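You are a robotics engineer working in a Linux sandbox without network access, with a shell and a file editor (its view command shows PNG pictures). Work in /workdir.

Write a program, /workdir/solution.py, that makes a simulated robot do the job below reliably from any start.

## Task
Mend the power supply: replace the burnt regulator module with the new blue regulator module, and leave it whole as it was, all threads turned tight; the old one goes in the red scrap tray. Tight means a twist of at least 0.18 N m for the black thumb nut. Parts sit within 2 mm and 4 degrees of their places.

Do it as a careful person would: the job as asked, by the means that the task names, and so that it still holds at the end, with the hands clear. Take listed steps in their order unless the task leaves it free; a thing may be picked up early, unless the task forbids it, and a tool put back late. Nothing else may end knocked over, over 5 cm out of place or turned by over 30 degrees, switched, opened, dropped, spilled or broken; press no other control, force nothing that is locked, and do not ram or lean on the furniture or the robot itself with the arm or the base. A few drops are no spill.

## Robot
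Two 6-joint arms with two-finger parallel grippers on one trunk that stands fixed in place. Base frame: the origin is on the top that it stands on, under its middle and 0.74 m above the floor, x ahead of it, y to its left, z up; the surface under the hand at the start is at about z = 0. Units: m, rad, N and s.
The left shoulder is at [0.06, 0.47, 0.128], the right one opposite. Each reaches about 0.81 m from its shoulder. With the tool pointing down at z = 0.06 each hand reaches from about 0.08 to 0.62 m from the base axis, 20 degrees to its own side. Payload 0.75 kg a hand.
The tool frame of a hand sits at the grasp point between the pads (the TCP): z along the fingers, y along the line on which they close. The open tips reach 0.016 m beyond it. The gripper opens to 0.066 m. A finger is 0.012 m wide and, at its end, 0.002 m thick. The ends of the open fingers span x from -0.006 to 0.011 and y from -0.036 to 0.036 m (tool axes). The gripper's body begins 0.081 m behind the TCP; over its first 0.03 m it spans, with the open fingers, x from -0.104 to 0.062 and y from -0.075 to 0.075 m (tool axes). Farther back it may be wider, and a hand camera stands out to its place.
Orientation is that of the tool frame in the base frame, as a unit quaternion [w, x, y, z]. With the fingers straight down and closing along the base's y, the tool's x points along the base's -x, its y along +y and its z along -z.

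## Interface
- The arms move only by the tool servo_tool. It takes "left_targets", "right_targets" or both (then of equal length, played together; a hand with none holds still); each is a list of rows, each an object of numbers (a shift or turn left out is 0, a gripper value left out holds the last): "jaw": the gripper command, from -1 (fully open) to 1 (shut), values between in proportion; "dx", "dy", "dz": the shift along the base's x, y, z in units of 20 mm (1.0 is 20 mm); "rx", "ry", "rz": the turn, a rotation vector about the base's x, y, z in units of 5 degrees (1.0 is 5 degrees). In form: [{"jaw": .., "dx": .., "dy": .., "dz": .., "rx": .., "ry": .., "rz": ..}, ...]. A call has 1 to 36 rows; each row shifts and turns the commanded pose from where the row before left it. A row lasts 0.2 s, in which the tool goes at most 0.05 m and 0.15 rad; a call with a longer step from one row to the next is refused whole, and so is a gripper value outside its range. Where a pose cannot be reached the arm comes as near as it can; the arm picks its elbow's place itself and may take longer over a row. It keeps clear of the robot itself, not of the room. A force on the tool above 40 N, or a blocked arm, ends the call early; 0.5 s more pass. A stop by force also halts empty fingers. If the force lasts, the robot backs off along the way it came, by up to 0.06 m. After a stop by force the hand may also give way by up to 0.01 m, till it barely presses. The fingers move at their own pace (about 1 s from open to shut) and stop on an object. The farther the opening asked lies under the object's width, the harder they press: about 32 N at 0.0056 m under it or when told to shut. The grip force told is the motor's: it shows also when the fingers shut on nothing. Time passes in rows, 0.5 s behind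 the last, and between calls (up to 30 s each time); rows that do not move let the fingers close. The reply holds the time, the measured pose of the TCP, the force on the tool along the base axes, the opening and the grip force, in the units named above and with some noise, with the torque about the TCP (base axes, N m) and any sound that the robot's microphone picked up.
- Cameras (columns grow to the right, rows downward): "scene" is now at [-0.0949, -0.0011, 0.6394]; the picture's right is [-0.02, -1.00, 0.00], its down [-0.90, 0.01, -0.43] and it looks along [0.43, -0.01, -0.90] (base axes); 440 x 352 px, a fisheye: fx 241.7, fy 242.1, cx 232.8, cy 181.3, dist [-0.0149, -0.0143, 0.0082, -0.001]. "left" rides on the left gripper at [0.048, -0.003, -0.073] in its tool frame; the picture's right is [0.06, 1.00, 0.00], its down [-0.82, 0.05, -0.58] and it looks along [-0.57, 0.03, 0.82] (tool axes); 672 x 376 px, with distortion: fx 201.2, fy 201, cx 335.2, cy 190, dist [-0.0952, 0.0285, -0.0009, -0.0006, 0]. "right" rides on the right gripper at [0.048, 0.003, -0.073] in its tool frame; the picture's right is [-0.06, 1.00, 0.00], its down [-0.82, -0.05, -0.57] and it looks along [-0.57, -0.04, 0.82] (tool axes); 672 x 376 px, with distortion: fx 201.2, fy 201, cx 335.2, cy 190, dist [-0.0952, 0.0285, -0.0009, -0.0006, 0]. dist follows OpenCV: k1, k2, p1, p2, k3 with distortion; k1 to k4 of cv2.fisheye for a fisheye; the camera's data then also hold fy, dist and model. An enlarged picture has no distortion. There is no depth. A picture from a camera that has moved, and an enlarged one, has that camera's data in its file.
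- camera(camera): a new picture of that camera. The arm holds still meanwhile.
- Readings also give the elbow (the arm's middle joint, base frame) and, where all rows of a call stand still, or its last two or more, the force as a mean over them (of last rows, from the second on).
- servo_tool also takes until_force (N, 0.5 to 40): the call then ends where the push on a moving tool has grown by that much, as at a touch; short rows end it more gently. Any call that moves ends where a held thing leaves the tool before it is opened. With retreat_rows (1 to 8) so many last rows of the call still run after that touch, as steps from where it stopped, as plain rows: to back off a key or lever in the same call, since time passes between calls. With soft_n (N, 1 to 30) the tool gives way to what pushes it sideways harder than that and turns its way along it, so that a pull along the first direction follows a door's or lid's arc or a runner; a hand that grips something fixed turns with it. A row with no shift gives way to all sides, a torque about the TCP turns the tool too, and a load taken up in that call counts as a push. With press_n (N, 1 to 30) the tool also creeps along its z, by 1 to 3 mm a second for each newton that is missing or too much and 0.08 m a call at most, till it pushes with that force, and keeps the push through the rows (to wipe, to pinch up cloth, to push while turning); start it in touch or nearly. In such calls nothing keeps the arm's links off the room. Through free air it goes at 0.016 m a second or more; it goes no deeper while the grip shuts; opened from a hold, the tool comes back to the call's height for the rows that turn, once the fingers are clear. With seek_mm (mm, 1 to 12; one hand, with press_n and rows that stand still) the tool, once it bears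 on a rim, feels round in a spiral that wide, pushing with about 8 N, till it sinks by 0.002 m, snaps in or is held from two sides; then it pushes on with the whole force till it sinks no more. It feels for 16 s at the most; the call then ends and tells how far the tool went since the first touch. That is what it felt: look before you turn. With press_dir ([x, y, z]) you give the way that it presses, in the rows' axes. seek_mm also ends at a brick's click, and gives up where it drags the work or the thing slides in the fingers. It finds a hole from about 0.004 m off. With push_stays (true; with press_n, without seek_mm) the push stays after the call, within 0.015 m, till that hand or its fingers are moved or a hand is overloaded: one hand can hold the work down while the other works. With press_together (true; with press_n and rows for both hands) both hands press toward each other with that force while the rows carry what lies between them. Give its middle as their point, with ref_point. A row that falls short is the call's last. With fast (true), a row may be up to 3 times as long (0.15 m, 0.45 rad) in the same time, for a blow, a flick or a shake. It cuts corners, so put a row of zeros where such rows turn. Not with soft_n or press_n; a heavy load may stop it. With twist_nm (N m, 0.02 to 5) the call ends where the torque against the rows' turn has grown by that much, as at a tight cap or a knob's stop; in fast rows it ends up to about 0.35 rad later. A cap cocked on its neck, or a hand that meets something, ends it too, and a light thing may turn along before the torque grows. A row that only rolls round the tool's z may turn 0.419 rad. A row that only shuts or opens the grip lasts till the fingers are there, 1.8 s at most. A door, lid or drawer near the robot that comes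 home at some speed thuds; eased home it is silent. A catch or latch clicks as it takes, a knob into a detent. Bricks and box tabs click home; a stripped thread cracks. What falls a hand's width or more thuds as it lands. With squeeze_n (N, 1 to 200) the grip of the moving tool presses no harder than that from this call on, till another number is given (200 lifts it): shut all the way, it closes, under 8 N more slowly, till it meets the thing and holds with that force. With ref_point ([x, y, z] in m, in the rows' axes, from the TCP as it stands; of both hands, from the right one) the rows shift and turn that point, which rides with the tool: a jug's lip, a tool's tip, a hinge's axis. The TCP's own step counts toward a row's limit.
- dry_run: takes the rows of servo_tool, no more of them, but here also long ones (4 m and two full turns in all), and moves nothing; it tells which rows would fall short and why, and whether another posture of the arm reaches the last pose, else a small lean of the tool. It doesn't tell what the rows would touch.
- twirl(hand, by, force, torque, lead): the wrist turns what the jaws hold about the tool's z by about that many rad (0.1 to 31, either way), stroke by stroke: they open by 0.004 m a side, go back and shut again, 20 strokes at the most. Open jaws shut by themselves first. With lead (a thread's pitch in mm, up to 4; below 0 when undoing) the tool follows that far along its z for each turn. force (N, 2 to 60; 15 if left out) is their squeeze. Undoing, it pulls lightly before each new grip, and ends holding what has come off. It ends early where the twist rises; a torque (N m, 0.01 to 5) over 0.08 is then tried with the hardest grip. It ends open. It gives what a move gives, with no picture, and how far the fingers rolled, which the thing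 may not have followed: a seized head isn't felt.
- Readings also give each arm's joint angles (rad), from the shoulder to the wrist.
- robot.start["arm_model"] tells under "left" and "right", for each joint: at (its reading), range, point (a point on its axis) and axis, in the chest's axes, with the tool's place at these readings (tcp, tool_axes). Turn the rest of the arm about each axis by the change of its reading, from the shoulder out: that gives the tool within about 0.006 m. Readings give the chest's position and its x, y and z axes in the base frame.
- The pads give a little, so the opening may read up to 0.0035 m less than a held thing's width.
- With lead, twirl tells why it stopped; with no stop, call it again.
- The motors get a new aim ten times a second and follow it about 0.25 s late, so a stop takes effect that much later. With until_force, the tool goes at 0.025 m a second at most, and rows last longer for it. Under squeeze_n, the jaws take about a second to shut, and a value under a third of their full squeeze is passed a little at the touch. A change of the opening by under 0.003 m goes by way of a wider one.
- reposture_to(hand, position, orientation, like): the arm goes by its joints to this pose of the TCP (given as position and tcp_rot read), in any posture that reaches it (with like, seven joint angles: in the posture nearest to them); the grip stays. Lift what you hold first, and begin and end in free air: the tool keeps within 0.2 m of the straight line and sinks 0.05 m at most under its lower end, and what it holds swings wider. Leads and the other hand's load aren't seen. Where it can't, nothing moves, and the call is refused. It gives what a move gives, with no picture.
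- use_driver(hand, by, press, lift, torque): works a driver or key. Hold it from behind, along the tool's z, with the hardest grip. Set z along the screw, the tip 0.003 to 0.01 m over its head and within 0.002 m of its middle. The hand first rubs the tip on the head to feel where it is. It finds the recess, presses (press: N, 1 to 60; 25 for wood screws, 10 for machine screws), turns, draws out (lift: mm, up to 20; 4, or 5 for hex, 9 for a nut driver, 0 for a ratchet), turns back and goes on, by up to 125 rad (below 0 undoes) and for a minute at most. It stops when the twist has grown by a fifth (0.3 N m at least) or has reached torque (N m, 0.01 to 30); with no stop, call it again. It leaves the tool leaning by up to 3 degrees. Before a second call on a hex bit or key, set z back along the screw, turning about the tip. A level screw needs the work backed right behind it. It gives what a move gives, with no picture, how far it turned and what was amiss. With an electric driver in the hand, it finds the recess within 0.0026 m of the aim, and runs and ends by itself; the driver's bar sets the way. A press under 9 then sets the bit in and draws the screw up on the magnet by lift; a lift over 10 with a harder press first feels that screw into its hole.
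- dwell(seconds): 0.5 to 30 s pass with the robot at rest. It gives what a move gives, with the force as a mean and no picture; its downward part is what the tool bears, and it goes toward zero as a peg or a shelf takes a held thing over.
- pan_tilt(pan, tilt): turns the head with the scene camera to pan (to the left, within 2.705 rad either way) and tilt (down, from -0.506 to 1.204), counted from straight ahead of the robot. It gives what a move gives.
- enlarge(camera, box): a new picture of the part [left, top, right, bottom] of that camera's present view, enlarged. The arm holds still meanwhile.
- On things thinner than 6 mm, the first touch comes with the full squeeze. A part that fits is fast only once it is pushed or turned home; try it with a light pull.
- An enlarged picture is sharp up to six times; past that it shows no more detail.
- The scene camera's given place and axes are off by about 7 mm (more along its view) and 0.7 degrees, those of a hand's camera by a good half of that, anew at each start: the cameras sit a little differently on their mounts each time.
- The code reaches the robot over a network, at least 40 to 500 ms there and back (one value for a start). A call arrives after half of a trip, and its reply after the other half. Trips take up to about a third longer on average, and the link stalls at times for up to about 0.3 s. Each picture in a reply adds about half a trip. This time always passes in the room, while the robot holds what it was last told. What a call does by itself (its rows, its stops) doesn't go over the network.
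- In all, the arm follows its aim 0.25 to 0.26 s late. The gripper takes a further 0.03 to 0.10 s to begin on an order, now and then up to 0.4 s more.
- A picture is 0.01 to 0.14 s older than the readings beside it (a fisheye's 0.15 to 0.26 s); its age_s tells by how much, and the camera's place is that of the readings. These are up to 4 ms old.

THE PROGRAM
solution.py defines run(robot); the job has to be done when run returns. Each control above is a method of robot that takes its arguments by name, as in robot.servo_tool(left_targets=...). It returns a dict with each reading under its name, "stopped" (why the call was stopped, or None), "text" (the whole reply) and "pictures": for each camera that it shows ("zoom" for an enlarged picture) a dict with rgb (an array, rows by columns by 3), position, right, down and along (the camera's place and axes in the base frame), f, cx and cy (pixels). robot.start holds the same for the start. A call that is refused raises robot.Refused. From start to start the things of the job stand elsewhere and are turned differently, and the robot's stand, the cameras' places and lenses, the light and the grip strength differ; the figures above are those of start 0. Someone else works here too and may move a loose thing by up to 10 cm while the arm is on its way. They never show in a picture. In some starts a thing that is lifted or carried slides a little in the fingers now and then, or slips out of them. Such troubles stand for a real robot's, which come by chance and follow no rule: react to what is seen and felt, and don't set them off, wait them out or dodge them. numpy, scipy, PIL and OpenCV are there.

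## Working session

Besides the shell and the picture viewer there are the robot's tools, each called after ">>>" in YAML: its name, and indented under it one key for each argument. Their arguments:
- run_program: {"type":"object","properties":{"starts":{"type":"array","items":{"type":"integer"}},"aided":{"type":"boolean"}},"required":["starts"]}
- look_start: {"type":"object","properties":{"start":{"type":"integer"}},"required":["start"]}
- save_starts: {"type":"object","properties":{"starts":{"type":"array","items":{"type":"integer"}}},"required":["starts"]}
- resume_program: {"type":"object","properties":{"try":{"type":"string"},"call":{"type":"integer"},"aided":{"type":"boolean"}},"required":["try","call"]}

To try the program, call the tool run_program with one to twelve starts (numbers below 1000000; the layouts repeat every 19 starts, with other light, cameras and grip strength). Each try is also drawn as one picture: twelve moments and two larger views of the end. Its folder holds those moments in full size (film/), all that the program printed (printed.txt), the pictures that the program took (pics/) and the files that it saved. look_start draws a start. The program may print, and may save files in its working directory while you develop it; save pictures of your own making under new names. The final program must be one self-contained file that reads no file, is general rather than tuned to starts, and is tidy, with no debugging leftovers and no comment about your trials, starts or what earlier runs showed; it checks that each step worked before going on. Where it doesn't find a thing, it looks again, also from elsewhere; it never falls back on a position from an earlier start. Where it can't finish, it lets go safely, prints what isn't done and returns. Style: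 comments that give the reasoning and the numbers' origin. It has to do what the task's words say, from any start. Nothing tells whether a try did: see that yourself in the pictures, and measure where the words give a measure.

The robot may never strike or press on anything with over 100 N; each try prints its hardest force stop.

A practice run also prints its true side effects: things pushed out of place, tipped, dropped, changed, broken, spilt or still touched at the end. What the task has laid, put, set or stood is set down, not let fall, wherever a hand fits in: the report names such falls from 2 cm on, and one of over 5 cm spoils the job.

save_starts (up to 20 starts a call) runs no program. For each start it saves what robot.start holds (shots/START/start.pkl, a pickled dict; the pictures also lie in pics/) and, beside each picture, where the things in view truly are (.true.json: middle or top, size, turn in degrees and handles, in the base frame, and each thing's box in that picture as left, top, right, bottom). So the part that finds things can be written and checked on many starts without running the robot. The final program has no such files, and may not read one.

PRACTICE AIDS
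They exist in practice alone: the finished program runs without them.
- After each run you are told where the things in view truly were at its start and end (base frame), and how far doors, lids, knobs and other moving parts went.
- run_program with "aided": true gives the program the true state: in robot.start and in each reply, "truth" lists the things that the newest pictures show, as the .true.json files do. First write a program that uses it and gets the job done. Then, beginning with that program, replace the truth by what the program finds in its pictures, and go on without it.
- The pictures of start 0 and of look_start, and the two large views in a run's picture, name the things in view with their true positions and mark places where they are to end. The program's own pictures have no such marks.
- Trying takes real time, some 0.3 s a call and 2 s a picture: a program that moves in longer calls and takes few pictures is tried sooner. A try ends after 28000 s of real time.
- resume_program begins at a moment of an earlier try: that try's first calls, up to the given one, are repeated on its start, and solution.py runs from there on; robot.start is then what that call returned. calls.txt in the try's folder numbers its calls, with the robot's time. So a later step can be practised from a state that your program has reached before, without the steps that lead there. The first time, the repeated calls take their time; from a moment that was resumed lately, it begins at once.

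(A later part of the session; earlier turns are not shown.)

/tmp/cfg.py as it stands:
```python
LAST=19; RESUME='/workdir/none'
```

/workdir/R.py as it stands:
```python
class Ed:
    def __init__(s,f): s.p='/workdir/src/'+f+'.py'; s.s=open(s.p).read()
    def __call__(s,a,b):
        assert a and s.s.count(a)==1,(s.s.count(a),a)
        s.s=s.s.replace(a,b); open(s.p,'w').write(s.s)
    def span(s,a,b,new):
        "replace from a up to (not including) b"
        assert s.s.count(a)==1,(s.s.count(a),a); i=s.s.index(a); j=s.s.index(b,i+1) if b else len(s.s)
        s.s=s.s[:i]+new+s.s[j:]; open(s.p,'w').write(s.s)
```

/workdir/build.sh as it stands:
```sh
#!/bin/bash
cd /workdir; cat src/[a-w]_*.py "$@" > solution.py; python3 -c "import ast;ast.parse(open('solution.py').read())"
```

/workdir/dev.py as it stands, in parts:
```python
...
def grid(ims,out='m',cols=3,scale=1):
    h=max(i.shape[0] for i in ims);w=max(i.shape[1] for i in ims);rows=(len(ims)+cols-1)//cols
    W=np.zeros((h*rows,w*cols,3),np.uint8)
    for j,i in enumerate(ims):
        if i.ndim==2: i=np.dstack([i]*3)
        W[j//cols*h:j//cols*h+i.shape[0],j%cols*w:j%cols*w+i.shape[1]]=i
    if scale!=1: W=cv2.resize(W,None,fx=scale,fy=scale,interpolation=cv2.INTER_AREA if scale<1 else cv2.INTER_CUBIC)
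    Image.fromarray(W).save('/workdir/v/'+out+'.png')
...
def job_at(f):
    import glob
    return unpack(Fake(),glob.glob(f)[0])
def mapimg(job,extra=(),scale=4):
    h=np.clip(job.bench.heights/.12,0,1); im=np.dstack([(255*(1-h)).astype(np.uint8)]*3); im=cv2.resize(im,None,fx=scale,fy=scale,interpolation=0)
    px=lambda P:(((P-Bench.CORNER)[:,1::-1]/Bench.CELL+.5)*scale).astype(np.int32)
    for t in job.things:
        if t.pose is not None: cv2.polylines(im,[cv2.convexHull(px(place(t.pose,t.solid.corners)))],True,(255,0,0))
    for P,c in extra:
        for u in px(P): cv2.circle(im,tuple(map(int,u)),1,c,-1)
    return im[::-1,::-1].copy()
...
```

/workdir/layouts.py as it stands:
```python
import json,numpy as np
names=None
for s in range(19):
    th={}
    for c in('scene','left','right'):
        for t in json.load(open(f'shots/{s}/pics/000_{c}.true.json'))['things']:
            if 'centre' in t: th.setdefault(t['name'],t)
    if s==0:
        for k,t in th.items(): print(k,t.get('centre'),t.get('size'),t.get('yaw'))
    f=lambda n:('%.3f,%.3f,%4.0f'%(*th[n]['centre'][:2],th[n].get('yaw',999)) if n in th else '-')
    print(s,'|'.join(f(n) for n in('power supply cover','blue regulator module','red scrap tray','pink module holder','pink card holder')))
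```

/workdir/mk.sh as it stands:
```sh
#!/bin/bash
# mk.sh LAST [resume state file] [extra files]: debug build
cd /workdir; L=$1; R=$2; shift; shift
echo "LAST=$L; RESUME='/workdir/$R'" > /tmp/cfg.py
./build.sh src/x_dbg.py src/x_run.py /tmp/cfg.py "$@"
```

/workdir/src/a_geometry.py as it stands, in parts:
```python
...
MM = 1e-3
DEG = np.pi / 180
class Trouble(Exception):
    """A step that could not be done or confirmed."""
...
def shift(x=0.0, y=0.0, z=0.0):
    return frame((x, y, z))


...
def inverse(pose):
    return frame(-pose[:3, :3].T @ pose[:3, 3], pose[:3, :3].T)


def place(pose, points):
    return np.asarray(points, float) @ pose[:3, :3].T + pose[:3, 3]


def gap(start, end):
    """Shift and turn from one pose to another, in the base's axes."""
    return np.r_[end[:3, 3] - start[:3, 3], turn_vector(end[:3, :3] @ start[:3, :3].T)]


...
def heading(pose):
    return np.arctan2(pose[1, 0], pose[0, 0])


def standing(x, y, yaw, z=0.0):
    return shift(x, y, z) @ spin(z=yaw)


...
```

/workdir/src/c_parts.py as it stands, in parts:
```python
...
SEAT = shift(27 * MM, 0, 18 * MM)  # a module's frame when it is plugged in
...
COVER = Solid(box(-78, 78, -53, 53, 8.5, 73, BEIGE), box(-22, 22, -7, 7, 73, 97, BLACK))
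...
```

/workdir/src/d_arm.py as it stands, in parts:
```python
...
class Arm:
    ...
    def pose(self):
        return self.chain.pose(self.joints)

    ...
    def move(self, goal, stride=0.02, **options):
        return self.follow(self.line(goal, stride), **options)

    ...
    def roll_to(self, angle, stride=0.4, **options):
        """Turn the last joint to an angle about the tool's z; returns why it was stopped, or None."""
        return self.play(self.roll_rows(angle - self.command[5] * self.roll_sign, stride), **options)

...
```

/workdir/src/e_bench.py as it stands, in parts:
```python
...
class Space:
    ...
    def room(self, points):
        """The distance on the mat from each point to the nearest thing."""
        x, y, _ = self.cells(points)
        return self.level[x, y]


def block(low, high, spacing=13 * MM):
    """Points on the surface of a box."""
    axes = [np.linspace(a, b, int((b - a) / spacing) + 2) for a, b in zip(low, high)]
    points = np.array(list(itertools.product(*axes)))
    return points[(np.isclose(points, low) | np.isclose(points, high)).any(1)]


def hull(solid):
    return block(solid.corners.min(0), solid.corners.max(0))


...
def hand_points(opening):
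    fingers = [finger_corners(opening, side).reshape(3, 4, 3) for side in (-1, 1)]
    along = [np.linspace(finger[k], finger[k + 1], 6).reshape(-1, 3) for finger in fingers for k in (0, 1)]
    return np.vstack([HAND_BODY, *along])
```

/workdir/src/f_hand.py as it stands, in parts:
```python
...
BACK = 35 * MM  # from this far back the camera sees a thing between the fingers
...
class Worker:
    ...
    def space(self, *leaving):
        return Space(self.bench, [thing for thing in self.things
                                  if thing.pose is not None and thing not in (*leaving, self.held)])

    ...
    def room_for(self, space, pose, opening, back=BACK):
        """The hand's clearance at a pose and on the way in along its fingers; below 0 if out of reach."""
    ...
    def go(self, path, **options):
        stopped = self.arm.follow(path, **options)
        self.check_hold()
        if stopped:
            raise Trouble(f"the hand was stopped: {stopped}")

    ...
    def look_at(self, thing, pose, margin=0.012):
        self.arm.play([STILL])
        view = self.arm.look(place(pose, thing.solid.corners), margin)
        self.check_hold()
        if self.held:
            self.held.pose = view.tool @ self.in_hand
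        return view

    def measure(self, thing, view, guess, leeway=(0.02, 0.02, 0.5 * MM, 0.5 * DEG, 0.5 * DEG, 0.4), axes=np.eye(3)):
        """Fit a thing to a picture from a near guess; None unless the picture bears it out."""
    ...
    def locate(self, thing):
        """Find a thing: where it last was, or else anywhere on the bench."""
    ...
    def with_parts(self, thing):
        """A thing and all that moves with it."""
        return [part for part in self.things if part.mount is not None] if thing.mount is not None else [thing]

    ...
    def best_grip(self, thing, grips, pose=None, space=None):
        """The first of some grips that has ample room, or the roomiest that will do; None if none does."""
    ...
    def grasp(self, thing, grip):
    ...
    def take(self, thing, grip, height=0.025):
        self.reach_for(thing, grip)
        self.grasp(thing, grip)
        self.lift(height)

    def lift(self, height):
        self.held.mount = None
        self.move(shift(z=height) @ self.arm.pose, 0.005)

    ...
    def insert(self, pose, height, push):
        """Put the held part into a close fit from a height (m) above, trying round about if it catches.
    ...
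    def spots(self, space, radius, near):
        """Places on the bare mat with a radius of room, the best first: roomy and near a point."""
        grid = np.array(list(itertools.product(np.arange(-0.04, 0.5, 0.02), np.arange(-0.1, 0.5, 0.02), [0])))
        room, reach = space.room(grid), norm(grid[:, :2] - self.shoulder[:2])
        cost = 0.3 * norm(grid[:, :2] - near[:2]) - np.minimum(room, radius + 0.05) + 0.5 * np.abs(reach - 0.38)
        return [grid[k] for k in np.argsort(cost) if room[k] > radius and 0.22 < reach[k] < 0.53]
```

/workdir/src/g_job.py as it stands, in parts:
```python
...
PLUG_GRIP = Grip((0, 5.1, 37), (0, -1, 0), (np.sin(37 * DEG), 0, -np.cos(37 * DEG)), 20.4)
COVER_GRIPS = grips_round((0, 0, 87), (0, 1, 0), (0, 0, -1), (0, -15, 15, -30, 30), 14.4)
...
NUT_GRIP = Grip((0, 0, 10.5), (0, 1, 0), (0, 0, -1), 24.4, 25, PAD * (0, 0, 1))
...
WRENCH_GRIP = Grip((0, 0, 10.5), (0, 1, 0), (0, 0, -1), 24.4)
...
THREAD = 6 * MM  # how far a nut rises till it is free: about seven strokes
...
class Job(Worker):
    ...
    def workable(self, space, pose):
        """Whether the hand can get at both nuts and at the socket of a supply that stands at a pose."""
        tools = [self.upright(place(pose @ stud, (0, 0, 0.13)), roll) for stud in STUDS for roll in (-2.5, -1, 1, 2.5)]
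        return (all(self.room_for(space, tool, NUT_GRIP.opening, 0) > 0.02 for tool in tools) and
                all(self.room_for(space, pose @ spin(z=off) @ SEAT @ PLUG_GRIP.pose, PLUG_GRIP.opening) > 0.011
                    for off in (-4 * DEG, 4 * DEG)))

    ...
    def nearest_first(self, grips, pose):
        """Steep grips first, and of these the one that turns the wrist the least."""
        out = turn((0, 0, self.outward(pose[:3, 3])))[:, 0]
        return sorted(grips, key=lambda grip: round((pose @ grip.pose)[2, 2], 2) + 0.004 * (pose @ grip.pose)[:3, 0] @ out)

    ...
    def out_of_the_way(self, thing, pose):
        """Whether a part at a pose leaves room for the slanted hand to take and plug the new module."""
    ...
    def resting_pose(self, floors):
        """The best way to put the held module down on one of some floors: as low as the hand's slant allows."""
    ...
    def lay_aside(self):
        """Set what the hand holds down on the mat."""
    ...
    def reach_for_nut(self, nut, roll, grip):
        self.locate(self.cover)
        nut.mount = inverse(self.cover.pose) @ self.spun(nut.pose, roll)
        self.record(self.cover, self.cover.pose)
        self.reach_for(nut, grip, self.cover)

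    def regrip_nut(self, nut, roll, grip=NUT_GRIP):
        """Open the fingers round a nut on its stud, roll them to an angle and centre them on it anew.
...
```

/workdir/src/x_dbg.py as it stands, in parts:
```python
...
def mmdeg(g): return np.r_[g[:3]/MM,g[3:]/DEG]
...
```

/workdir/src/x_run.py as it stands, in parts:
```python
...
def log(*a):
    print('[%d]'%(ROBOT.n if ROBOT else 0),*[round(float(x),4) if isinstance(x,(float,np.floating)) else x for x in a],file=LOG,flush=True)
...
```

```bash
cd /workdir && ./L 039_start1 139 | head -120; ls runs/039_start1 | head -50; cat runs/039_start1/printed.txt | tail -30
```

```text
[139] fit the new module 158 0.79 0.82 [ 0.87 -0.43 -0.02 0.01 -0.03 0.12]
[139] fit the new module 158 0.79 0.81 [-0.18 -0.82 -0.02 0.01 -0.03 -1.08]
[139] truth the new module [140.84 99.53 18.16] off [-13.16 0.53 0.16] yaw 40.0
[139] ===== 3 undo the first nut 242.2 cpu 20.2943
[139] travel 1 13 18
[142] fit cover (312, 312, [-0.05, -0.12, -0.22, -0.24, 0.15, 0.02]))
[142] truth the cover [364.21 88.3 52.46] off [-12.79 0.3 -0.54] yaw -28.0
[142] truth the cover [364.21 88.3 52.46] off [-12.79 0.3 -0.54] yaw -28.0
[143] travel 1 22 2
[146] fit cover (243, 243, [ 0.06, -0.77, 0.15, 0.04, 0.12, -0.02]))
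[146] truth the cover [364.38 87.49 52.61] off [-12.62 -0.51 -0.39] yaw -28.0
[157] at [ 0.2 -0.46 -2.68 0.46 0.43 0.28]
[158] at [ 0. -0.06 -2.48 0.46 0.43 0.28]
[159] at [-0.3 0.24 -2.16 0.55 0.5 0.28]
[161] grasp a thumb nut 0.0238 33.4
[166] fit a thumb nut 99 0.82 0.78 [-0.67 -0.49 -0.02 -0.01 0. -0. ]
[166] nut -0.0209 [-0.54 -1.81 -2.57 0.74 0.92 0.47]
[167] trimmed [-0.19 0.16 1.44 0.99 0.7 0.15]
[169] grasp a thumb nut 0.0239 22.8
[174] fit a thumb nut 110 0.91 0.8 [-0.3 0.51 -0.11 0.01 -0.01 0. ]
[174] nut -0.1267 [ 1.94 -2.58 4.6 0.51 0.31 0.52]
[175] trimmed [-0.2 0.35 -2.33 1.02 0.81 0.02]
[177] grasp a thumb nut 0.0225 23.4
[182] fit a thumb nut 117 0.94 0.8 [-0.36 1.56 0.36 0. -0.01 0. ]
[182] nut 0.2306 [-0.1 -0.97 -1.7 1.33 1.06 0.46]
[184] grasp a thumb nut 0.0236 21.8
[189] fit a thumb nut 112 0.88 0.79 [ 0. -0.15 1.09 -0.01 -0.01 0. ]
[189] nut 1.322 [ 0.66 -2.03 -4.18 1.12 0.84 0.53]
[190] trimmed [-0.74 -0.36 -1.5 1.22 1.11 0.09]
[192] grasp a thumb nut 0.0238 22.4
[197] fit a thumb nut 105 0.88 0.8 [ 0.41 1.52 1.01 -0.01 -0.01 -0. ]
[197] nut 2.3303 [-0.45 -2.01 -1.64 1.41 1.21 0.17]
[198] trimmed [-1.46 -0.39 -0.21 1.54 1.38 -0.05]
[200] grasp a thumb nut 0.0233 22.7
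[205] fit a thumb nut 110 0.91 0.82 [ 0.12 0.16 0.81 -0.01 -0. -0. ]
[205] nut 3.1411 [ 0.25 -1.78 -0.53 1.4 1. 0.29]
[207] grasp a thumb nut 0.0237 22.5
[212] fit a thumb nut 104 0.85 0.82 [-0.09 -0.16 0.9 0. 0. 0. ]
[212] nut 4.0404 [ 0.51 -1.91 -1.35 1.32 1.03 0.28]
[214] grasp a thumb nut 0.0238 22.3
[219] fit a thumb nut 104 0.83 0.83 [-0.33 0.16 0.56 -0. -0.01 0. ]
[219] nut 4.6057 [ 0.44 -1.24 -2.56 1.44 1.13 0.19]
[220] trimmed [-0.57 0.34 -0.69 1.61 1.24 0.08]
[222] grasp a thumb nut 0.0237 22.6
[227] fit a thumb nut 7 0.06 0.38 [-3.05 -1.12 0.57 0. -0. 0. ]
[227] fit a thumb nut 9 0.09 0.34 [ 2.56 -3.75 2.06 0. -0.02 -0. ]
[227] fit a thumb nut 13 0.11 0.35 [ 0.16 -3.55 1.41 -0.01 -0. -0. ]
[227] fit a thumb nut 12 0.1 0.35 [-2.04 0.17 1.19 0.01 -0.01 0. ]
[227] fit a thumb nut 14 0.14 0.37 [-3.49 -1.88 -1.4 0.01 -0.01 0. ]
[227] fit a thumb nut 7 0.06 0.38 [-3.05 -1.12 0.57 0. -0. 0. ]
[227] fit a thumb nut 15 0.15 0.31 [ 1.84 2.26 -1.25 -0.01 0.02 -0. ]
[227] fit a thumb nut 18 0.15 0.4 [-0.08 1.2 -1.05 -0. 0. 0. ]
[227] fit a thumb nut 18 0.16 0.38 [ 1.1 -1.84 0.75 0. -0. 0. ]
[227] fit a thumb nut 13 0.14 0.32 [ 2.53 0.71 2.43 -0.05 0.02 -0. ]
[227] TROUBLE a thumb nut is not where it was 4 ['on.py", line 1949, in <lambda>', 'on.py", line 1730, in undo_nut', '.py", line 1714, in regrip_nut']
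[227] travel 5 11 10
[231] fit cover (303, 312, [-0.15, 2.67, 0.44, 0.11, -0.17, 1.35]))
[231] truth the cover [364.08 90.05 53.04] off [-11.92 0.05 0.04] yaw -26.0
[231] truth the cover [364.08 90.05 53.04] off [-11.92 0.05 0.04] yaw -26.0
[232] travel 1 19 2
[235] fit cover (249, 254, [-0.24, -0.35, -0.69, -0.15, 0.22, 0.01]))
[235] truth the cover [364.05 89.85 52.35] off [-11.95 -0.15 -0.65] yaw -26.0
[239] at [ 1.09 -0.4 2.17 -0.17 -0.11 0.17]
[240] at [ 1.09 -0.5 0.97 -0.17 -0.11 0.17]
[242] grasp a thumb nut 0.005 33.0
[243] TROUBLE the grip on a thumb nut failed 4 ['on.py", line 1949, in <lambda>', 'on.py", line 1727, in undo_nut', 'ution.py", line 1281, in grasp']
[243] travel 5 10 6
[247] fit cover (302, 312, [-0.4 , 0.59, 0.64, 0.05, 0.27, -0.02]))
[247] truth the cover [363.9 90.39 53. ] off [-13.1 0.39 -0. ] yaw -26.0
[247] truth the cover [363.9 90.39 53. ] off [-13.1 0.39 -0. ] yaw -26.0
[248] travel 1 8 2
[251] fit cover (244, 247, [ 0.15, -0.56, -0.48, -0.01, -0.18, 0.06]))
[251] truth the cover [363.89 89.84 52.52] off [-13.11 -0.16 -0.48] yaw -26.0
[259] at [ 0.08 -1.62 -0.98 -0.15 0.09 0.1 ]
[261] grasp a thumb nut 0.0052 33.9
[262] TROUBLE the grip on a thumb nut failed 4 ['on.py", line 1949, in <lambda>', 'on.py", line 1727, in undo_nut', 'ution.py", line 1281, in grasp']
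[262] travel 5 10 6
[266] fit cover (305, 312, [ 0.12, 0.6 , 0.48, -0.01, 0.15, -0.06]))
[266] truth the cover [364.14 90.45 52.99] off [-12.86 0.45 -0.01] yaw -26.0
[266] truth the cover [364.14 90.45 52.99] off [-12.86 0.45 -0.01] yaw -26.0
[267] travel 1 8 4
[270] fit cover (249, 253, [ 0.05, -0.65, -0.5 , -0.01, -0.24, 0.05]))
[270] truth the cover [363.97 89.8 52.49] off [-13.03 -0.2 -0.51] yaw -26.0
[276] at [-1.22 -0.55 -1.17 0.26 0.16 0. ]
[278] grasp a thumb nut 0.0052 32.6
[279] TROUBLE the grip on a thumb nut failed 4 ['on.py", line 1949, in <lambda>', 'on.py", line 1727, in undo_nut', 'ution.py", line 1281, in grasp']
[279] travel 5 10 6
[283] fit cover (304, 312, [-0.37, 0.52, 0.34, -0.02, 0.26, -0.07]))
[283] truth the cover [363.85 90.34 52.83] off [-13.15 0.34 -0.17] yaw -26.0
[283] truth the cover [363.85 90.34 52.83] off [-13.15 0.34 -0.17] yaw -26.0
[284] travel 1 8 2
[287] fit cover (250, 253, [ 0.27, -0.25, -0.34, 0.02, -0.29, 0.05]))
[287] truth the cover [363.85 90.07 52.49] off [-13.15 0.07 -0.51] yaw -26.0
[289] at [-0.16 -0.6 -0.44 0.11 0. -0.19]
[291] grasp a thumb nut 0.0048 33.2
[292] TROUBLE the grip on a thumb nut failed 4 ['on.py", line 1949, in <lambda>', 'on.py", line 1727, in undo_nut', 'ution.py", line 1281, in grasp']
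[292] travel 5 10 6
[296] fit cover (304, 312, [-0.03, 0.33, 0.41, -0.1 , 0.33, -0.03]))
[296] truth the cover [364.12 90.49 52.9 ] off [-12.88 0.49 -0.1 ] yaw -26.0
[296] truth the cover [364.12 90.49 52.9 ] off [-12.88 0.49 -0.1 ] yaw -26.0
[297] travel 1 8 4
[300] fit cover (253, 256, [-0.03, -0.5 , -0.46, 0.14, -0.18, 0.08]))
[300] truth the cover [363.94 89.87 52.44] off [-13.06 -0.13 -0.56] yaw -26.0
[313] at [ 0.61 -1.4 1.04 -0.17 -0.09 -0.11]
[315] grasp a thumb nut 0.0051 32.4
[316] TROUBLE the grip on a thumb nut failed 4 ['on.py", line 1949, in <lambda>', 'on.py", line 1727, in undo_nut', 'ution.py", line 1281, in grasp']
[316] Traceback (most recent call last):
 File "solution.py", line 2077, in run
 if not job.perform(step): raise Trouble('gave up')
 ^^^^^^^^^^^^^^^^^^^^^^^^
<run_path>.Trouble: gave up

calls.txt
f0073_0.jpg
f0073_1.jpg
f0076_0.jpg
f0076_1.jpg
f0079_0.jpg
f0082_0.jpg
f0086_0.jpg
f0106_0.jpg
f0115_0.jpg
f0115_1.jpg
f0119_0.jpg
f0130_0.jpg
f0130_1.jpg
f0130_10.jpg
f0130_11.jpg
f0130_12.jpg
f0130_13.jpg
f0130_14.jpg
f0130_15.jpg
f0130_16.jpg
f0130_17.jpg
f0130_18.jpg
f0130_2.jpg
f0130_3.jpg
f0130_4.jpg
f0130_5.jpg
f0130_6.jpg
f0130_7.jpg
f0130_8.jpg
f0130_9.jpg
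f0139_0.jpg
f0139_1.jpg
f0142_0.jpg
f0146_0.jpg
f0166_0.jpg
f0174_0.jpg
f0182_0.jpg
f0189_0.jpg
f0197_0.jpg
f0205_0.jpg
f0212_0.jpg
f0219_0.jpg
f0227_0.jpg
f0227_1.jpg
f0227_2.jpg
f0227_3.jpg
f0227_4.jpg
f0227_5.jpg
f0227_6.jpg
trouble: a thumb nut is not where it was
trouble: the grip on a thumb nut failed
trouble: the grip on a thumb nut failed
trouble: the grip on a thumb nut failed
trouble: the grip on a thumb nut failed
trouble: the grip on a thumb nut failed
FAILED 3 undo the first nut 316 Trouble('gave up')
```

```bash
cd /workdir && ./L 039_start2 0 | grep -v "fit \|travel\|truth" | head -150
```

```text
[0] ===== 0 get ready 0 cpu 0.357
[13] cal True (310, 310, [-0.81, -7.74, 0.79, -0.7 , 2.27, -0.83]))
[16] cal True (277, 277, [-0.95, 1.98, -1.29, 0.68, 0.62, 0.08]))
[19] cal True (312, 312, [ 0.48, -0.2 , 0.08, 0.13, 0.04, 0.06]))
[22] cal True (312, 312, [-0.51, 0.13, -0.11, 0.06, 0.19, -0.02]))
[25] cal True (312, 312, [-0.01, -0.11, -0.02, 0.01, 0.03, -0.01]))
[29] cal True (312, 312, [-0.66, -0.02, 0.18, -0.06, 0.34, -0.03]))
[32] cal True (312, 312, [ 0.08, -0.19, 0.33, -0.02, 0.08, -0.05]))
[32] zero [ 0. 0.26 0.06 -2.87 -1.05 1.41] mount [-0.98 0.56 5.22 -0.06 -0.33 -0.08] 1.4881
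[67] survey 10
[67] candidate the scrap tray 0.94 [274.5 366.45 14. ]
[70] candidate the new module 0.89 [177.6 241.33 10.2 ]
[73] ===== 1 bring the supply within reach 112.6 cpu 15.6988
[76] ===== 2 turn the new module on its side 117.2 cpu 16.0692
[79] move 36 0.046 [ 0.66 0.24 -0.71] [-0.23 -0.55 -0.8 ] [0.16 0.14 0.02]
[91] at [ 2.48 0.44 -0.99 0.04 -0.18 -0.25]
[93] grasp the new module 0.045 32.5
[95] !! servo_tool [] stopped in row 26 (left hand): the held thing left the tool; the commanded pose is now the measured one
[133] survey 10
[133] candidate the new module 0.79 [ 2.3 103.14 10.2 ]
[136] move 38 0.046 [ 0.44 -0.42 -0.79] [-0.65 -0.26 -0.72] [0.03 0.12 0.02]
[146] at [-0.21 -0.47 0.13 -0.01 -0.15 -0.1 ]
[148] grasp the new module 0.0449 33.1
[152] in hand the new module [ 1.27 -0.39 -0.54 -0.02 0.31 0.55]
[154] down [-0.6 0.03 0.19 -0.55 0.41 0.08] [1.2 2.4 9.2]
[160] ===== 3 undo the first nut 256.5 cpu 29.3415
[173] at [ 0.06 -0.41 0.47 0.03 -0.12 -0.04]
[175] grasp a thumb nut 0.0231 33.4
[180] nut -1.2345 [-1.23 -3.32 1.02 -0.21 0.44 0.01]
[181] trimmed [ 0.13 -1.52 0.72 0.35 0.22 -0.07]
[183] grasp a thumb nut 0.0229 22.2
[188] nut -0.295 [ 0.83 0.03 0.06 0.47 0.3 -0. ]
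[190] grasp a thumb nut 0.0238 22.7
[195] nut -0.2947 [ 1.22 -0.47 -0.22 0.35 0.27 0.15]
[197] grasp a thumb nut 0.024 22.5
[202] nut 1.0165 [ 0.08 -0.34 -1.26 0.46 0.47 -0.06]
[204] grasp a thumb nut 0.0238 22.2
[209] nut 2.6042 [-0.18 0.1 -2.94 0.47 0.48 -0.05]
[210] trimmed [ 0.29 -0.51 -2.22 0.5 0.28 0.04]
[212] grasp a thumb nut 0.0225 22.2
[217] nut 3.0969 [ 0.48 -1.85 -1.48 0.49 0.18 0.22]
[219] grasp a thumb nut 0.0233 23.0
[224] nut 3.8719 [ 0.67 -2. -2.22 0.37 0.17 0.33]
[225] trimmed [ 0.84 -0. -2.11 0.84 0.52 -0.12]
[227] grasp a thumb nut 0.024 22.8
[232] nut 4.5011 [ 0.61 -0.39 -1.36 0.66 0.59 0.3 ]
[234] grasp a thumb nut 0.0245 22.5
[239] nut 4.8784 [ 0.07 -0.09 -1.58 0.74 0.61 0.36]
[241] grasp a thumb nut 0.0231 22.8
[247] in hand a thumb nut [-0.82 -0.23 -1.9 0.02 1.34 -0.06]
[251] in hand a thumb nut [-0.92 -0.3 -1.56 -0.42 1.16 0.55]
[253] down [-0.16 -0.41 -1.02 0.32 0.09 0.12] [ 0.7 -0.4 8.4]
[259] ===== 4 undo the second nut 409.2 cpu 31.4145
[269] at [ 0.48 0.53 1.11 0.04 0.02 -0.28]
[271] grasp a thumb nut 0.0239 32.8
[276] nut -0.2679 [-1.34 -2.72 -1.45 -0.47 -0.05 0.01]
[277] trimmed [-0.11 -0.79 -0.65 -0.06 0.03 -0.08]
[279] grasp a thumb nut 0.023 23.0
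[284] nut 0.9537 [ 1.61 -2.62 0.7 -0.43 -0.26 0.32]
[285] trimmed [ 0.84 -0.26 -1.76 0.05 0.01 -0.04]
[287] grasp a thumb nut 0.0231 22.3
[292] nut 1.9162 [-0.74 0.55 -2.3 0.17 0.22 0.25]
[294] grasp a thumb nut 0.0238 22.4
[299] nut 2.3515 [ 0.43 -0.25 -1.87 0.06 0.1 0.07]
[301] grasp a thumb nut 0.0242 22.9
[306] nut 3.1633 [ 0.92 -0.15 -2.62 0.04 0.03 0.28]
[307] trimmed [ 1.54 -0.32 -0.98 0.23 0.19 0.16]
[309] grasp a thumb nut 0.0235 23.1
[314] nut 4.1038 [ 0.49 -2.15 -0.75 0.2 0.12 -0.01]
[316] grasp a thumb nut 0.0223 22.1
[321] nut 4.8158 [ 1.15 -2.21 -0.7 0.11 0.12 -0.07]
[322] trimmed [ 1.23 -1. -1.93 0.34 0.16 -0.07]
[324] grasp a thumb nut 0.0235 22.8
[329] nut 5.7369 [ 0.9 -0.54 -1.31 0.42 0.39 0.11]
[331] grasp a thumb nut 0.0236 21.4
[336] nut 5.8319 [ 0.26 -0.74 -1.42 0.46 0.48 0.4 ]
[338] grasp a thumb nut 0.0242 22.4
[344] in hand a thumb nut [-0.88 -0.23 -1.22 -0.72 1.22 0.26]
[347] in hand a thumb nut [-0.95 -0.03 -1.1 -0.03 1.67 0.11]
[352] down [ 1.53 -0.48 -0.54 0.04 -0.21 -0.08] [-1.1 -0.2 3.3]
[358] ===== 5 lift the cover off 561.6 cpu 33.4354
[361] TROUBLE there is no room to lay the cover aside 3 ['.py", line 1752, in lift_cover', '.py", line 1657, in spot_aside']
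[364] TROUBLE there is no room to lay the cover aside 3 ['.py", line 1752, in lift_cover', '.py", line 1657, in spot_aside']
[367] TROUBLE there is no room to lay the cover aside 3 ['.py", line 1752, in lift_cover', '.py", line 1657, in spot_aside']
[370] TROUBLE there is no room to lay the cover aside 3 ['.py", line 1752, in lift_cover', '.py", line 1657, in spot_aside']
[373] TROUBLE there is no room to lay the cover aside 3 ['.py", line 1752, in lift_cover', '.py", line 1657, in spot_aside']
[376] TROUBLE there is no room to lay the cover aside 3 ['.py", line 1752, in lift_cover', '.py", line 1657, in spot_aside']
[376] Traceback (most recent call last):
 File "solution.py", line 2077, in run
 if not job.perform(step): raise Trouble('gave up')
 ^^^^^^^^^^^^^^^^^^^^^^^^
<run_path>.Trouble: gave up
```

```bash
cd /workdir && ./F 039_start1 212 219 227 231; cat runs/039_start1/calls.txt | sed -n 215,232p | cut -c1-220
```

```text
215 370.3 s servo_tool
216 371.4 s servo_tool
217 375.2 s servo_tool
218 376.2 s servo_tool
219 376.4 s enlarge
220 377.9 s servo_tool
221 378.9 s servo_tool
222 380.2 s servo_tool
223 384.0 s servo_tool
224 385.2 s servo_tool
225 388.9 s servo_tool
226 389.8 s servo_tool
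227 390.1 s enlarge
228 393.9 s servo_tool
229 395.2 s servo_tool
230 396.2 s servo_tool
231 396.4 s enlarge
232 398.3 s servo_tool
```

View /workdir/v/m.png

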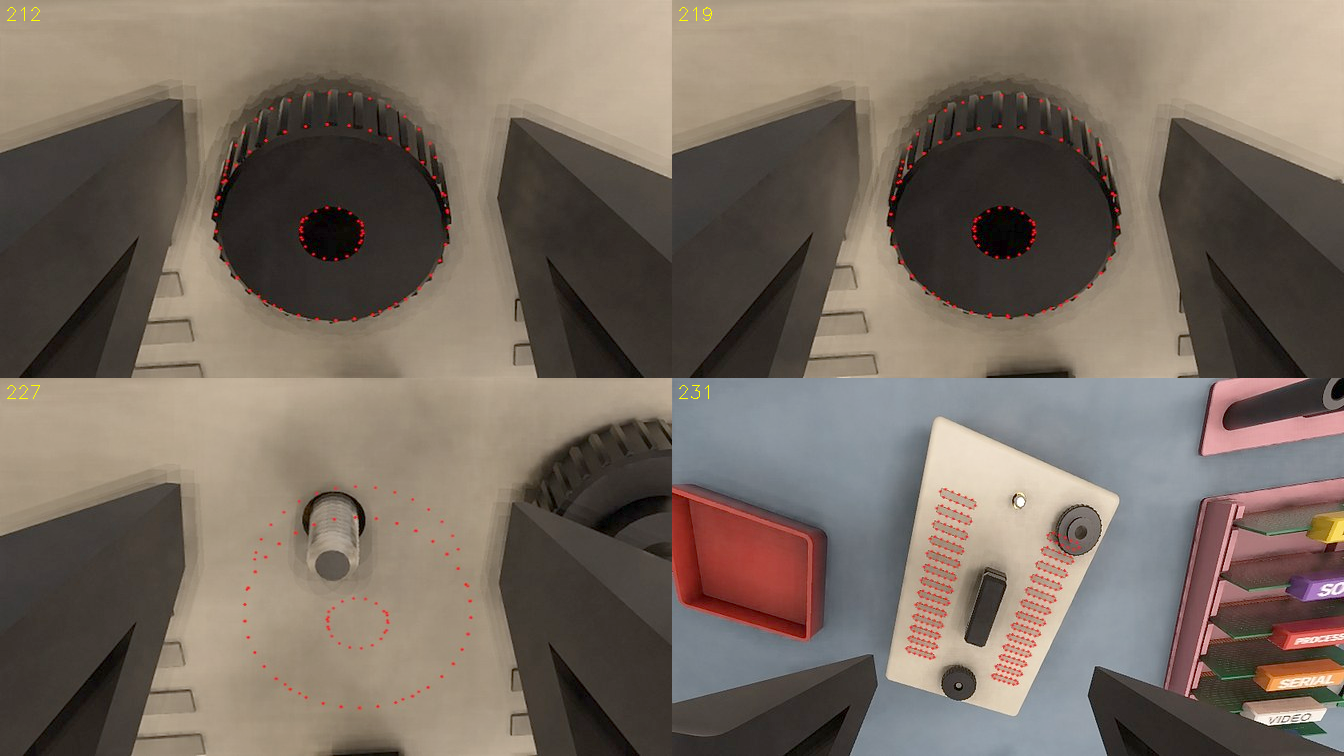

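```bash
cd /workdir && cat > t30.py <<'E'
from dev import *
ims=[]
for f in ('runs/039_start2/state05.pkl','runs/039_start1/state03.pkl'):
    job=job_at(f); sp=job.space()
    S=np.array(job.spots(sp,0.03,job.cover.pose[:3,3]))
    ims.append(mapimg(job,[(S,(0,200,0)),(job.shoulder[None],(0,0,255))],3))
grid(ims,cols=2)
E
python3 t30.py; python3 layouts.py | head -40
```

```text
power supply chassis [0.314, 0.06, 0.042] [0.156, 0.106, 0.084] -56.0
power supply cover [0.314, 0.06, 0.053] [0.156, 0.106, 0.089] -56.0
blue regulator module [0.395, 0.209, 0.01] [0.038, 0.02, 0.046] -114.0
black thumb nut [0.282, 0.109, 0.079] [0.025, 0.025, 0.013] -56.0
serial card [0.298, -0.127, 0.044] [0.1, 0.012, 0.076] -90.0
video card [0.266, -0.127, 0.044] [0.1, 0.012, 0.076] -90.0
processor card [0.33, -0.127, 0.044] [0.1, 0.012, 0.076] -90.0
memory card [0.234, -0.127, 0.044] [0.1, 0.012, 0.076] -90.0
sound card [0.362, -0.127, 0.044] [0.1, 0.012, 0.076] -90.0
program card [0.394, -0.127, 0.044] [0.1, 0.012, 0.076] -90.0
pink card holder [0.315, -0.127, 0.018] [0.116, 0.188, 0.036] -90.0
spacer sleeve [0.452, -0.077, 0.046] [0.014, 0.014, 0.081] 90.0
red scrap tray [0.43, 0.325, 0.014] [0.1, 0.084, 0.028] 133.0
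0 0.314,0.060, -56|0.395,0.209,-114|0.430,0.325, 133|-|0.315,-0.127, -90
1 0.377,0.088, -28|0.220,0.002,-169|-|0.285,0.265, -90|0.315,-0.127, -90
2 0.298,0.164,-100|0.184,0.231,  20|0.279,0.355,-103|0.185,0.365, -90|-
3 0.254,0.080, -64|0.407,0.017,  -5|-|-|0.315,-0.127, -90
4 0.262,0.079, -67|0.398,0.037,-116|-|0.285,0.265, -90|0.315,-0.127, -90
5 0.395,0.104, -59|0.309,0.339,  57|0.191,0.153,  38|-|0.315,-0.127, -90
6 0.261,0.032, -92|0.270,0.183, 144|-|-|0.315,-0.127, -90
7 0.206,0.076, -94|0.244,0.376, 157|0.389,0.232,-170|0.235,0.265, -90|-
8 0.324,0.060, -80|0.199,0.243,-176|0.400,0.259, -52|0.285,0.265, -90|-
9 0.273,0.078,-121|0.288,0.362, 128|0.398,0.317,-102|0.285,0.265, -90|-
10 0.202,0.102, -54|0.409,0.232,   0|0.417,0.105, 102|0.408,0.287,-105|-
11 0.409,0.056, -95|0.308,0.191, -17|-|-|0.315,-0.127, -90
12 0.315,0.053,-137|0.143,0.302,-143|-|-|0.315,-0.127, -90
13 0.327,0.061, -88|0.150,0.204,-133|0.412,0.215, -83|-|0.315,-0.127, -90
14 0.246,0.155, -84|0.397,0.144, 145|0.352,0.368, -51|0.235,0.365, -90|-
15 0.290,0.037, -88|0.437,0.025,  91|0.419,0.230,  96|0.285,0.266, -90|0.315,-0.127, -90
16 0.211,0.090,-105|0.363,0.157,-150|0.381,0.288, -77|0.235,0.265, -90|-
17 0.268,0.110,-122|0.430,0.114, 127|0.376,0.328, -75|0.285,0.265, -90|-
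18 0.299,0.044,-108|0.206,0.316,  18|0.403,0.241, 104|-|0.315,-0.127, -90
```

View /workdir/v/m.png

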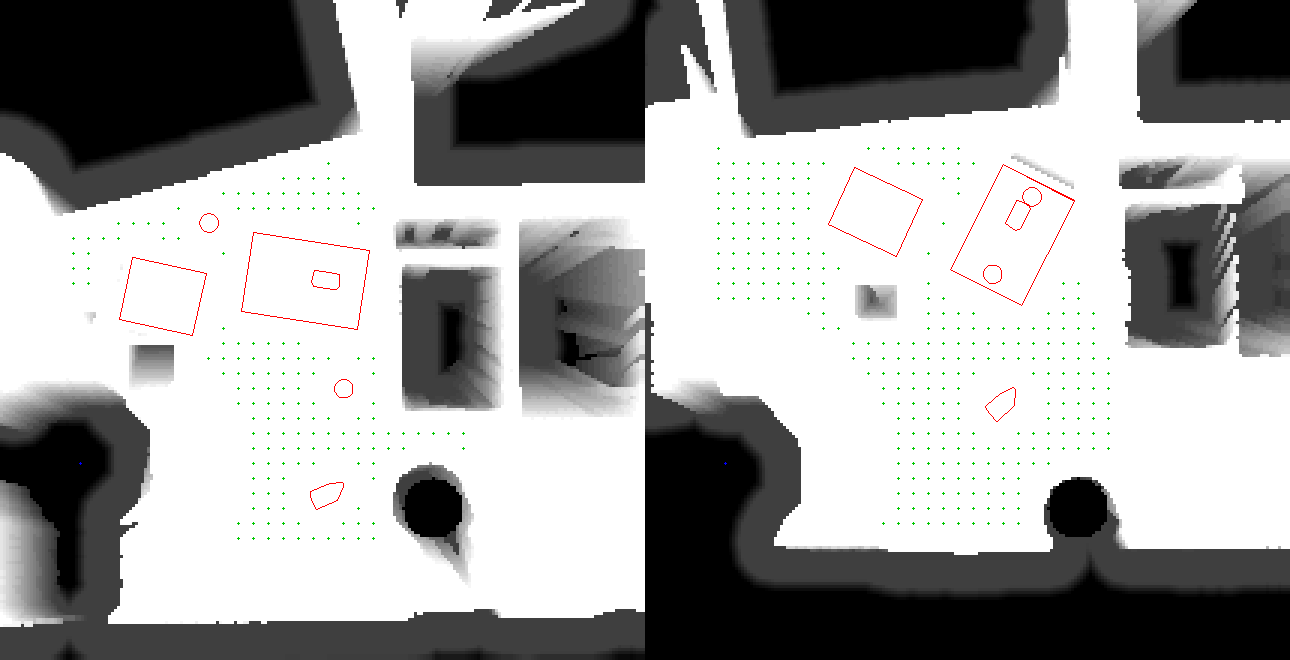

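```bash
cd /workdir && cat > /tmp/e.py <<'E'
import sys; sys.path.insert(0,'/workdir')
from R import Ed
r=Ed('g_job')
r("""        self.home = self.seen = None  # where the supply is to end, and where it was last seen
""","""        self.home = self.seen = None  # where the supply is to end, and where it was last seen
        self.berths = []  # the poses on the mat that would do for the cover
""")
r("""            if self.workable(space, start):
                return
""","""            if self.workable(space, start):
                if self.cover.mount is not None:
                    space = self.space(self.new)
                    self.berths = list(self.poses_aside(self.cover, self.handle_grip(), 0.015, space))
                return
""")
r("""                    if (self.out_of_the_way(self.new, pose) and all(
""","""                    if (self.leaves_room(self.new, pose) and all(
""")
r.span("    def out_of_the_way(self","    def resting_pose(",'''    def hinders_plugging(self, thing, pose, module):
        """Whether a part at a pose is in the way of the slanted hand that holds the new module at a pose."""
        tool = inverse(pose) @ module @ PLUG_GRIP.pose
        return near_box(thing.solid, np.vstack([place(tool @ shift(z=-back), PLUG_HAND) for back in (0, BACK)]), 0.025)

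    def leaves_room(self, thing, pose):
        """Whether a part at a pose leaves room for plugging the new module in and for laying the cover aside."""
        if self.new.mount is not None:
            return True
        loose = {part: part.pose for part in (self.new, *self.nuts) if part.mount is None and part.pose is not None}
        loose[thing] = pose

        def harmless(part, pose):
            modules = [self.chassis.pose @ SEAT] + [loose[other] for other in loose if other is self.new is not part]
            return not any(self.hinders_plugging(part, pose, module) for module in modules)

        def vacant(berth):
            return not any(near_box(COVER, place(inverse(berth) @ at, part.solid.corners), 0.02) for part, at in loose.items())

        return harmless(thing, pose) and (thing is self.cover or self.cover.mount is None or not self.berths or
                                          any(vacant(berth) and harmless(self.cover, berth) for berth in self.berths))

    def poses_aside(self, thing, grip, margin, space):
        """Upright poses on the mat for a part, with a margin (m) of bare mat round it, the best first."""
        points = hull(thing.solid)
        for spot in self.spots(space, points[:, 1].max() + margin, thing.pose[:3, 3]):
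            for yaw in np.array([0, 30, -30, 60, -60, 90, -90]) * DEG:
                pose = standing(*spot[:2], heading(thing.pose) + yaw) @ thing.rests[0]
                if space.room(place(pose, points)).min() > margin and self.room_for(space, pose @ grip.pose, grip.opening) > 0.0075:
                    yield pose

    def spot_aside(self, thing, grip, margins):
        space = self.space(thing)
        for margin in margins:
            for pose in self.poses_aside(thing, grip, margin, space):
                if self.leaves_room(thing, pose):
                    return pose
        self.berths = []  # the next try need not keep them free
        raise Trouble(f"there is no room to lay {thing.name} aside")

''')
r("self.spot_aside(thing, self.grip, 0.02)","self.spot_aside(thing, self.grip, COVER_MARGINS)")
r("self.spot_aside(thing, NUT_GRIP, 0.035)","self.spot_aside(thing, NUT_GRIP, NUT_MARGINS)")
r("""STROKE = 2.85""","""PLUG_HAND = hand_points(PLUG_GRIP.opening)
COVER_MARGINS, NUT_MARGINS = (0.022, 0.012), (0.035, 0.022)  # bare mat round a part laid aside: wished for, needed
STROKE = 2.85""")
r.span("            grip = self.best_grip(cover, self.nearest_first(COVER_GRIPS, cover.pose)","            self.take(cover, grip, 0.03)",'''            grip = self.handle_grip()
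            self.spot_aside(cover, grip, COVER_MARGINS)
''')
r('''    def lift_cover(self):
''','''    def handle_grip(self):
        cover = self.cover
        grip = self.best_grip(cover, self.nearest_first(COVER_GRIPS, cover.pose), space=self.space(*self.with_parts(cover)))
        if not grip:
            raise Trouble("the cover's handle is out of reach")
        return grip

    def lift_cover(self):
''')
r.span("    def undo_nut(self, nut):","        if self.held:\n            self.lay_aside()\n        self.locate(nut)",'''    def comes_off(self, nut):
        """Pull the held nut up a little. If its thread still holds, the light supply's end comes along."""
        arm, cover, start = self.arm, self.cover, self.arm.pose
        for lead in (7 * MM, 10 * MM, 13 * MM):
            self.move(shift(z=lead) @ start, 0.003, free=False)
            log('pull', mmdeg(gap(start, arm.pose)), arm.force)  #D
            if gap(start, arm.pose)[2] > 5.5 * MM:
                fit = self.measure(cover, self.look_at(cover, cover.pose), cover.pose)
                log('pulled', fit and (inverse(fit.pose) @ nut.pose)[2, 3] / MM - 73)  #D
                if fit and (inverse(fit.pose) @ nut.pose)[2, 3] > nut.mount[2, 3] + 3.5 * MM:
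                    return True
                break
        self.move(start, 0.003, free=False)
        nut.pose = cover.pose @ nut.mount
        return False

    def undo_nut(self, nut):
        arm = self.arm
        if nut.mount is not None:
            self.reach_for_nut(nut, 1.0, WRENCH_GRIP)
            self.grasp(nut, WRENCH_GRIP)
            arm.roll_to(0.2, 0.1)
            for stroke in range(14):
                rise = self.regrip_nut(nut, STROKE)
                self.grasp(nut, NUT_GRIP)
                arm.roll_to(-STROKE)
                # A nut that is free may topple off when it is let go. The rise is read up to 1.5 mm short.
                if rise > THREAD - 2.5 * MM and self.comes_off(nut):
                    break
            else:
                raise Trouble("a thumb nut does not come off its stud")
            self.lift(0.02)
''')
r=Ed('e_bench')
r('''def hull(solid):
    return block(solid.corners.min(0), solid.corners.max(0))
''','''def hull(solid):
    return block(solid.corners.min(0), solid.corners.max(0))


def near_box(solid, points, margin):
    """Whether any point, given in a solid's frame, comes within a margin of the box round it."""
    return ((points > solid.corners.min(0) - margin) & (points < solid.corners.max(0) + margin)).all(1).any()
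''')
E
python3 /tmp/e.py && ./mk.sh 19 none
```

```text
(no output)
```

>>> run_program:
  starts: [1,2]
  aided: true

```text
start 1: the program ran to its end; ended at 594 s after 348 calls; force stops 0; side effects: psu cover is still touched; picture: runs/040_start1/film.png
truly, at the start (base frame, m): power supply chassis middle [0.377, 0.088, 0.042], turned -28.0 degrees; power supply cover middle [0.377, 0.088, 0.053], turned -28.0 degrees; blue regulator module middle [0.22, 0.002, 0.01], turned -169.0 degrees; black thumb nut middle [0.325, 0.115, 0.079], turned -28.0 degrees; black thumb nut middle [0.428, 0.061, 0.079], turned -28.0 degrees; red scrap tray top [0.408, 0.271, 0.004], turned 64.0 degrees; serial card middle [0.298, -0.127, 0.044], turned -90.0 degrees; video card middle [0.266, -0.127, 0.044], turned -90.0 degrees; processor card middle [0.33, -0.127, 0.044], turned -90.0 degrees; memory card middle [0.234, -0.127, 0.044], turned -90.0 degrees; sound card middle [0.362, -0.127, 0.044], turned -90.0 degrees; program card middle [0.394, -0.127, 0.044], turned -90.0 degrees; pink card holder middle [0.315, -0.127, 0.018], turned -90.0 degrees; spacer sleeve middle [0.452, -0.078, 0.046], turned 90.0 degrees; pink module holder middle [0.285, 0.265, 0.011], turned -90.0 degrees; spacer sleeve middle [0.452, -0.124, 0.046], turned 90.0 degrees
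truly, at the end (base frame, m): power supply chassis middle [0.374, 0.094, 0.042], turned -27.0 degrees; power supply cover middle [0.374, 0.094, 0.15], turned -27.0 degrees; blue regulator module middle [0.153, 0.1, 0.018], turned 41.0 degrees; black thumb nut middle [0.232, 0.06, 0.007], turned -47.0 degrees; black thumb nut middle [0.233, 0.137, 0.007], turned -85.0 degrees; burnt regulator module middle [0.4, 0.086, 0.041], turned -27.0 degrees; red scrap tray top [0.408, 0.271, 0.004], turned 64.0 degrees; spacer sleeve middle [0.452, -0.078, 0.046], turned 90.0 degrees; red scrap tray middle [0.408, 0.271, 0.014], turned -116.0 degrees; holding bar middle [0.34, -0.423, 0.018], turned -90.0 degrees; program card middle [0.394, -0.127, 0.044], turned -90.0 degrees; sound card middle [0.362, -0.127, 0.044], turned -90.0 degrees; processor card middle [0.33, -0.127, 0.044], turned -90.0 degrees; spacer sleeve middle [0.452, -0.124, 0.046], turned 90.0 degrees; pink module holder middle [0.285, 0.265, 0.011], turned -90.0 degrees; serial card middle [0.298, -0.127, 0.044], turned -90.0 degrees
trouble: no clear way for the hand
trouble: no clear way for the hand
trouble: no clear way for the hand
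trouble: no clear way for the hand
trouble: no clear way for the hand
trouble: no clear way for the hand
trouble: no clear way for the hand
FAILED 5 lift the cover off 348 Trouble('gave up')

start 2: the program ran to its end; ended at 611 s after 412 calls; force stops 0; side effects: none; picture: runs/040_start2/film.png
truly, at the start (base frame, m): power supply chassis middle [0.298, 0.164, 0.042], turned -100.0 degrees; power supply cover middle [0.298, 0.164, 0.053], turned -100.0 degrees; blue regulator module middle [0.184, 0.231, 0.01], turned 20.0 degrees; black thumb nut middle [0.308, 0.221, 0.079], turned -100.0 degrees; black thumb nut middle [0.288, 0.107, 0.079], turned -100.0 degrees; red scrap tray top [0.279, 0.355, 0.004], turned 77.0 degrees; holding bar middle [0.24, -0.323, 0.018], turned -90.0 degrees; pink bar rest middle [0.24, -0.323, 0.007], turned -90.0 degrees; computer leaflet middle [0.514, -0.198, 0.133], turned -90.0 degrees; red scrap tray middle [0.279, 0.355, 0.014], turned -103.0 degrees; pink module holder middle [0.185, 0.365, 0.011], turned -90.0 degrees; power supply leaflet middle [0.529, 0.312, 0.133], turned -75.0 degrees; green blade fuse middle [0.352, -0.072, 0.024], turned -90.0 degrees
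truly, at the end (base frame, m): power supply chassis middle [0.288, 0.18, 0.042], turned -99.0 degrees; power supply cover middle [0.287, 0.18, 0.053], turned -99.0 degrees; blue regulator module middle [0.093, 0.197, 0.018], turned -34.0 degrees; black thumb nut middle [0.072, 0.097, 0.007], turned -128.0 degrees; black thumb nut middle [0.152, 0.114, 0.007], turned -138.0 degrees; red scrap tray top [0.279, 0.355, 0.004], turned 77.0 degrees; spacer sleeve middle [0.352, 0.022, 0.046], turned 90.0 degrees; red scrap tray middle [0.279, 0.355, 0.014], turned -103.0 degrees; holding bar middle [0.24, -0.323, 0.018], turned -90.0 degrees; program card middle [0.294, -0.027, 0.044], turned -90.0 degrees; sound card middle [0.262, -0.027, 0.044], turned -90.0 degrees; processor card middle [0.23, -0.027, 0.044], turned -90.0 degrees; pink module holder middle [0.185, 0.365, 0.011], turned -90.0 degrees; spacer sleeve middle [0.352, -0.024, 0.046], turned 90.0 degrees; serial card middle [0.198, -0.027, 0.044], turned -90.0 degrees; pink bar rest middle [0.24, -0.323, 0.007], turned -90.0 degrees
trouble: a thumb nut is not where it was
trouble: the cover slipped out of the fingers
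looking for the cover again
trouble: the burnt module is out of reach
trouble: the burnt module is out of reach
trouble: the burnt module is out of reach
trouble: the burnt module is out of reach
trouble: the burnt module is out of reach
trouble: the burnt module is out of reach
FAILED 6 put the burnt module in the scrap tray 412 Trouble('gave up')
```

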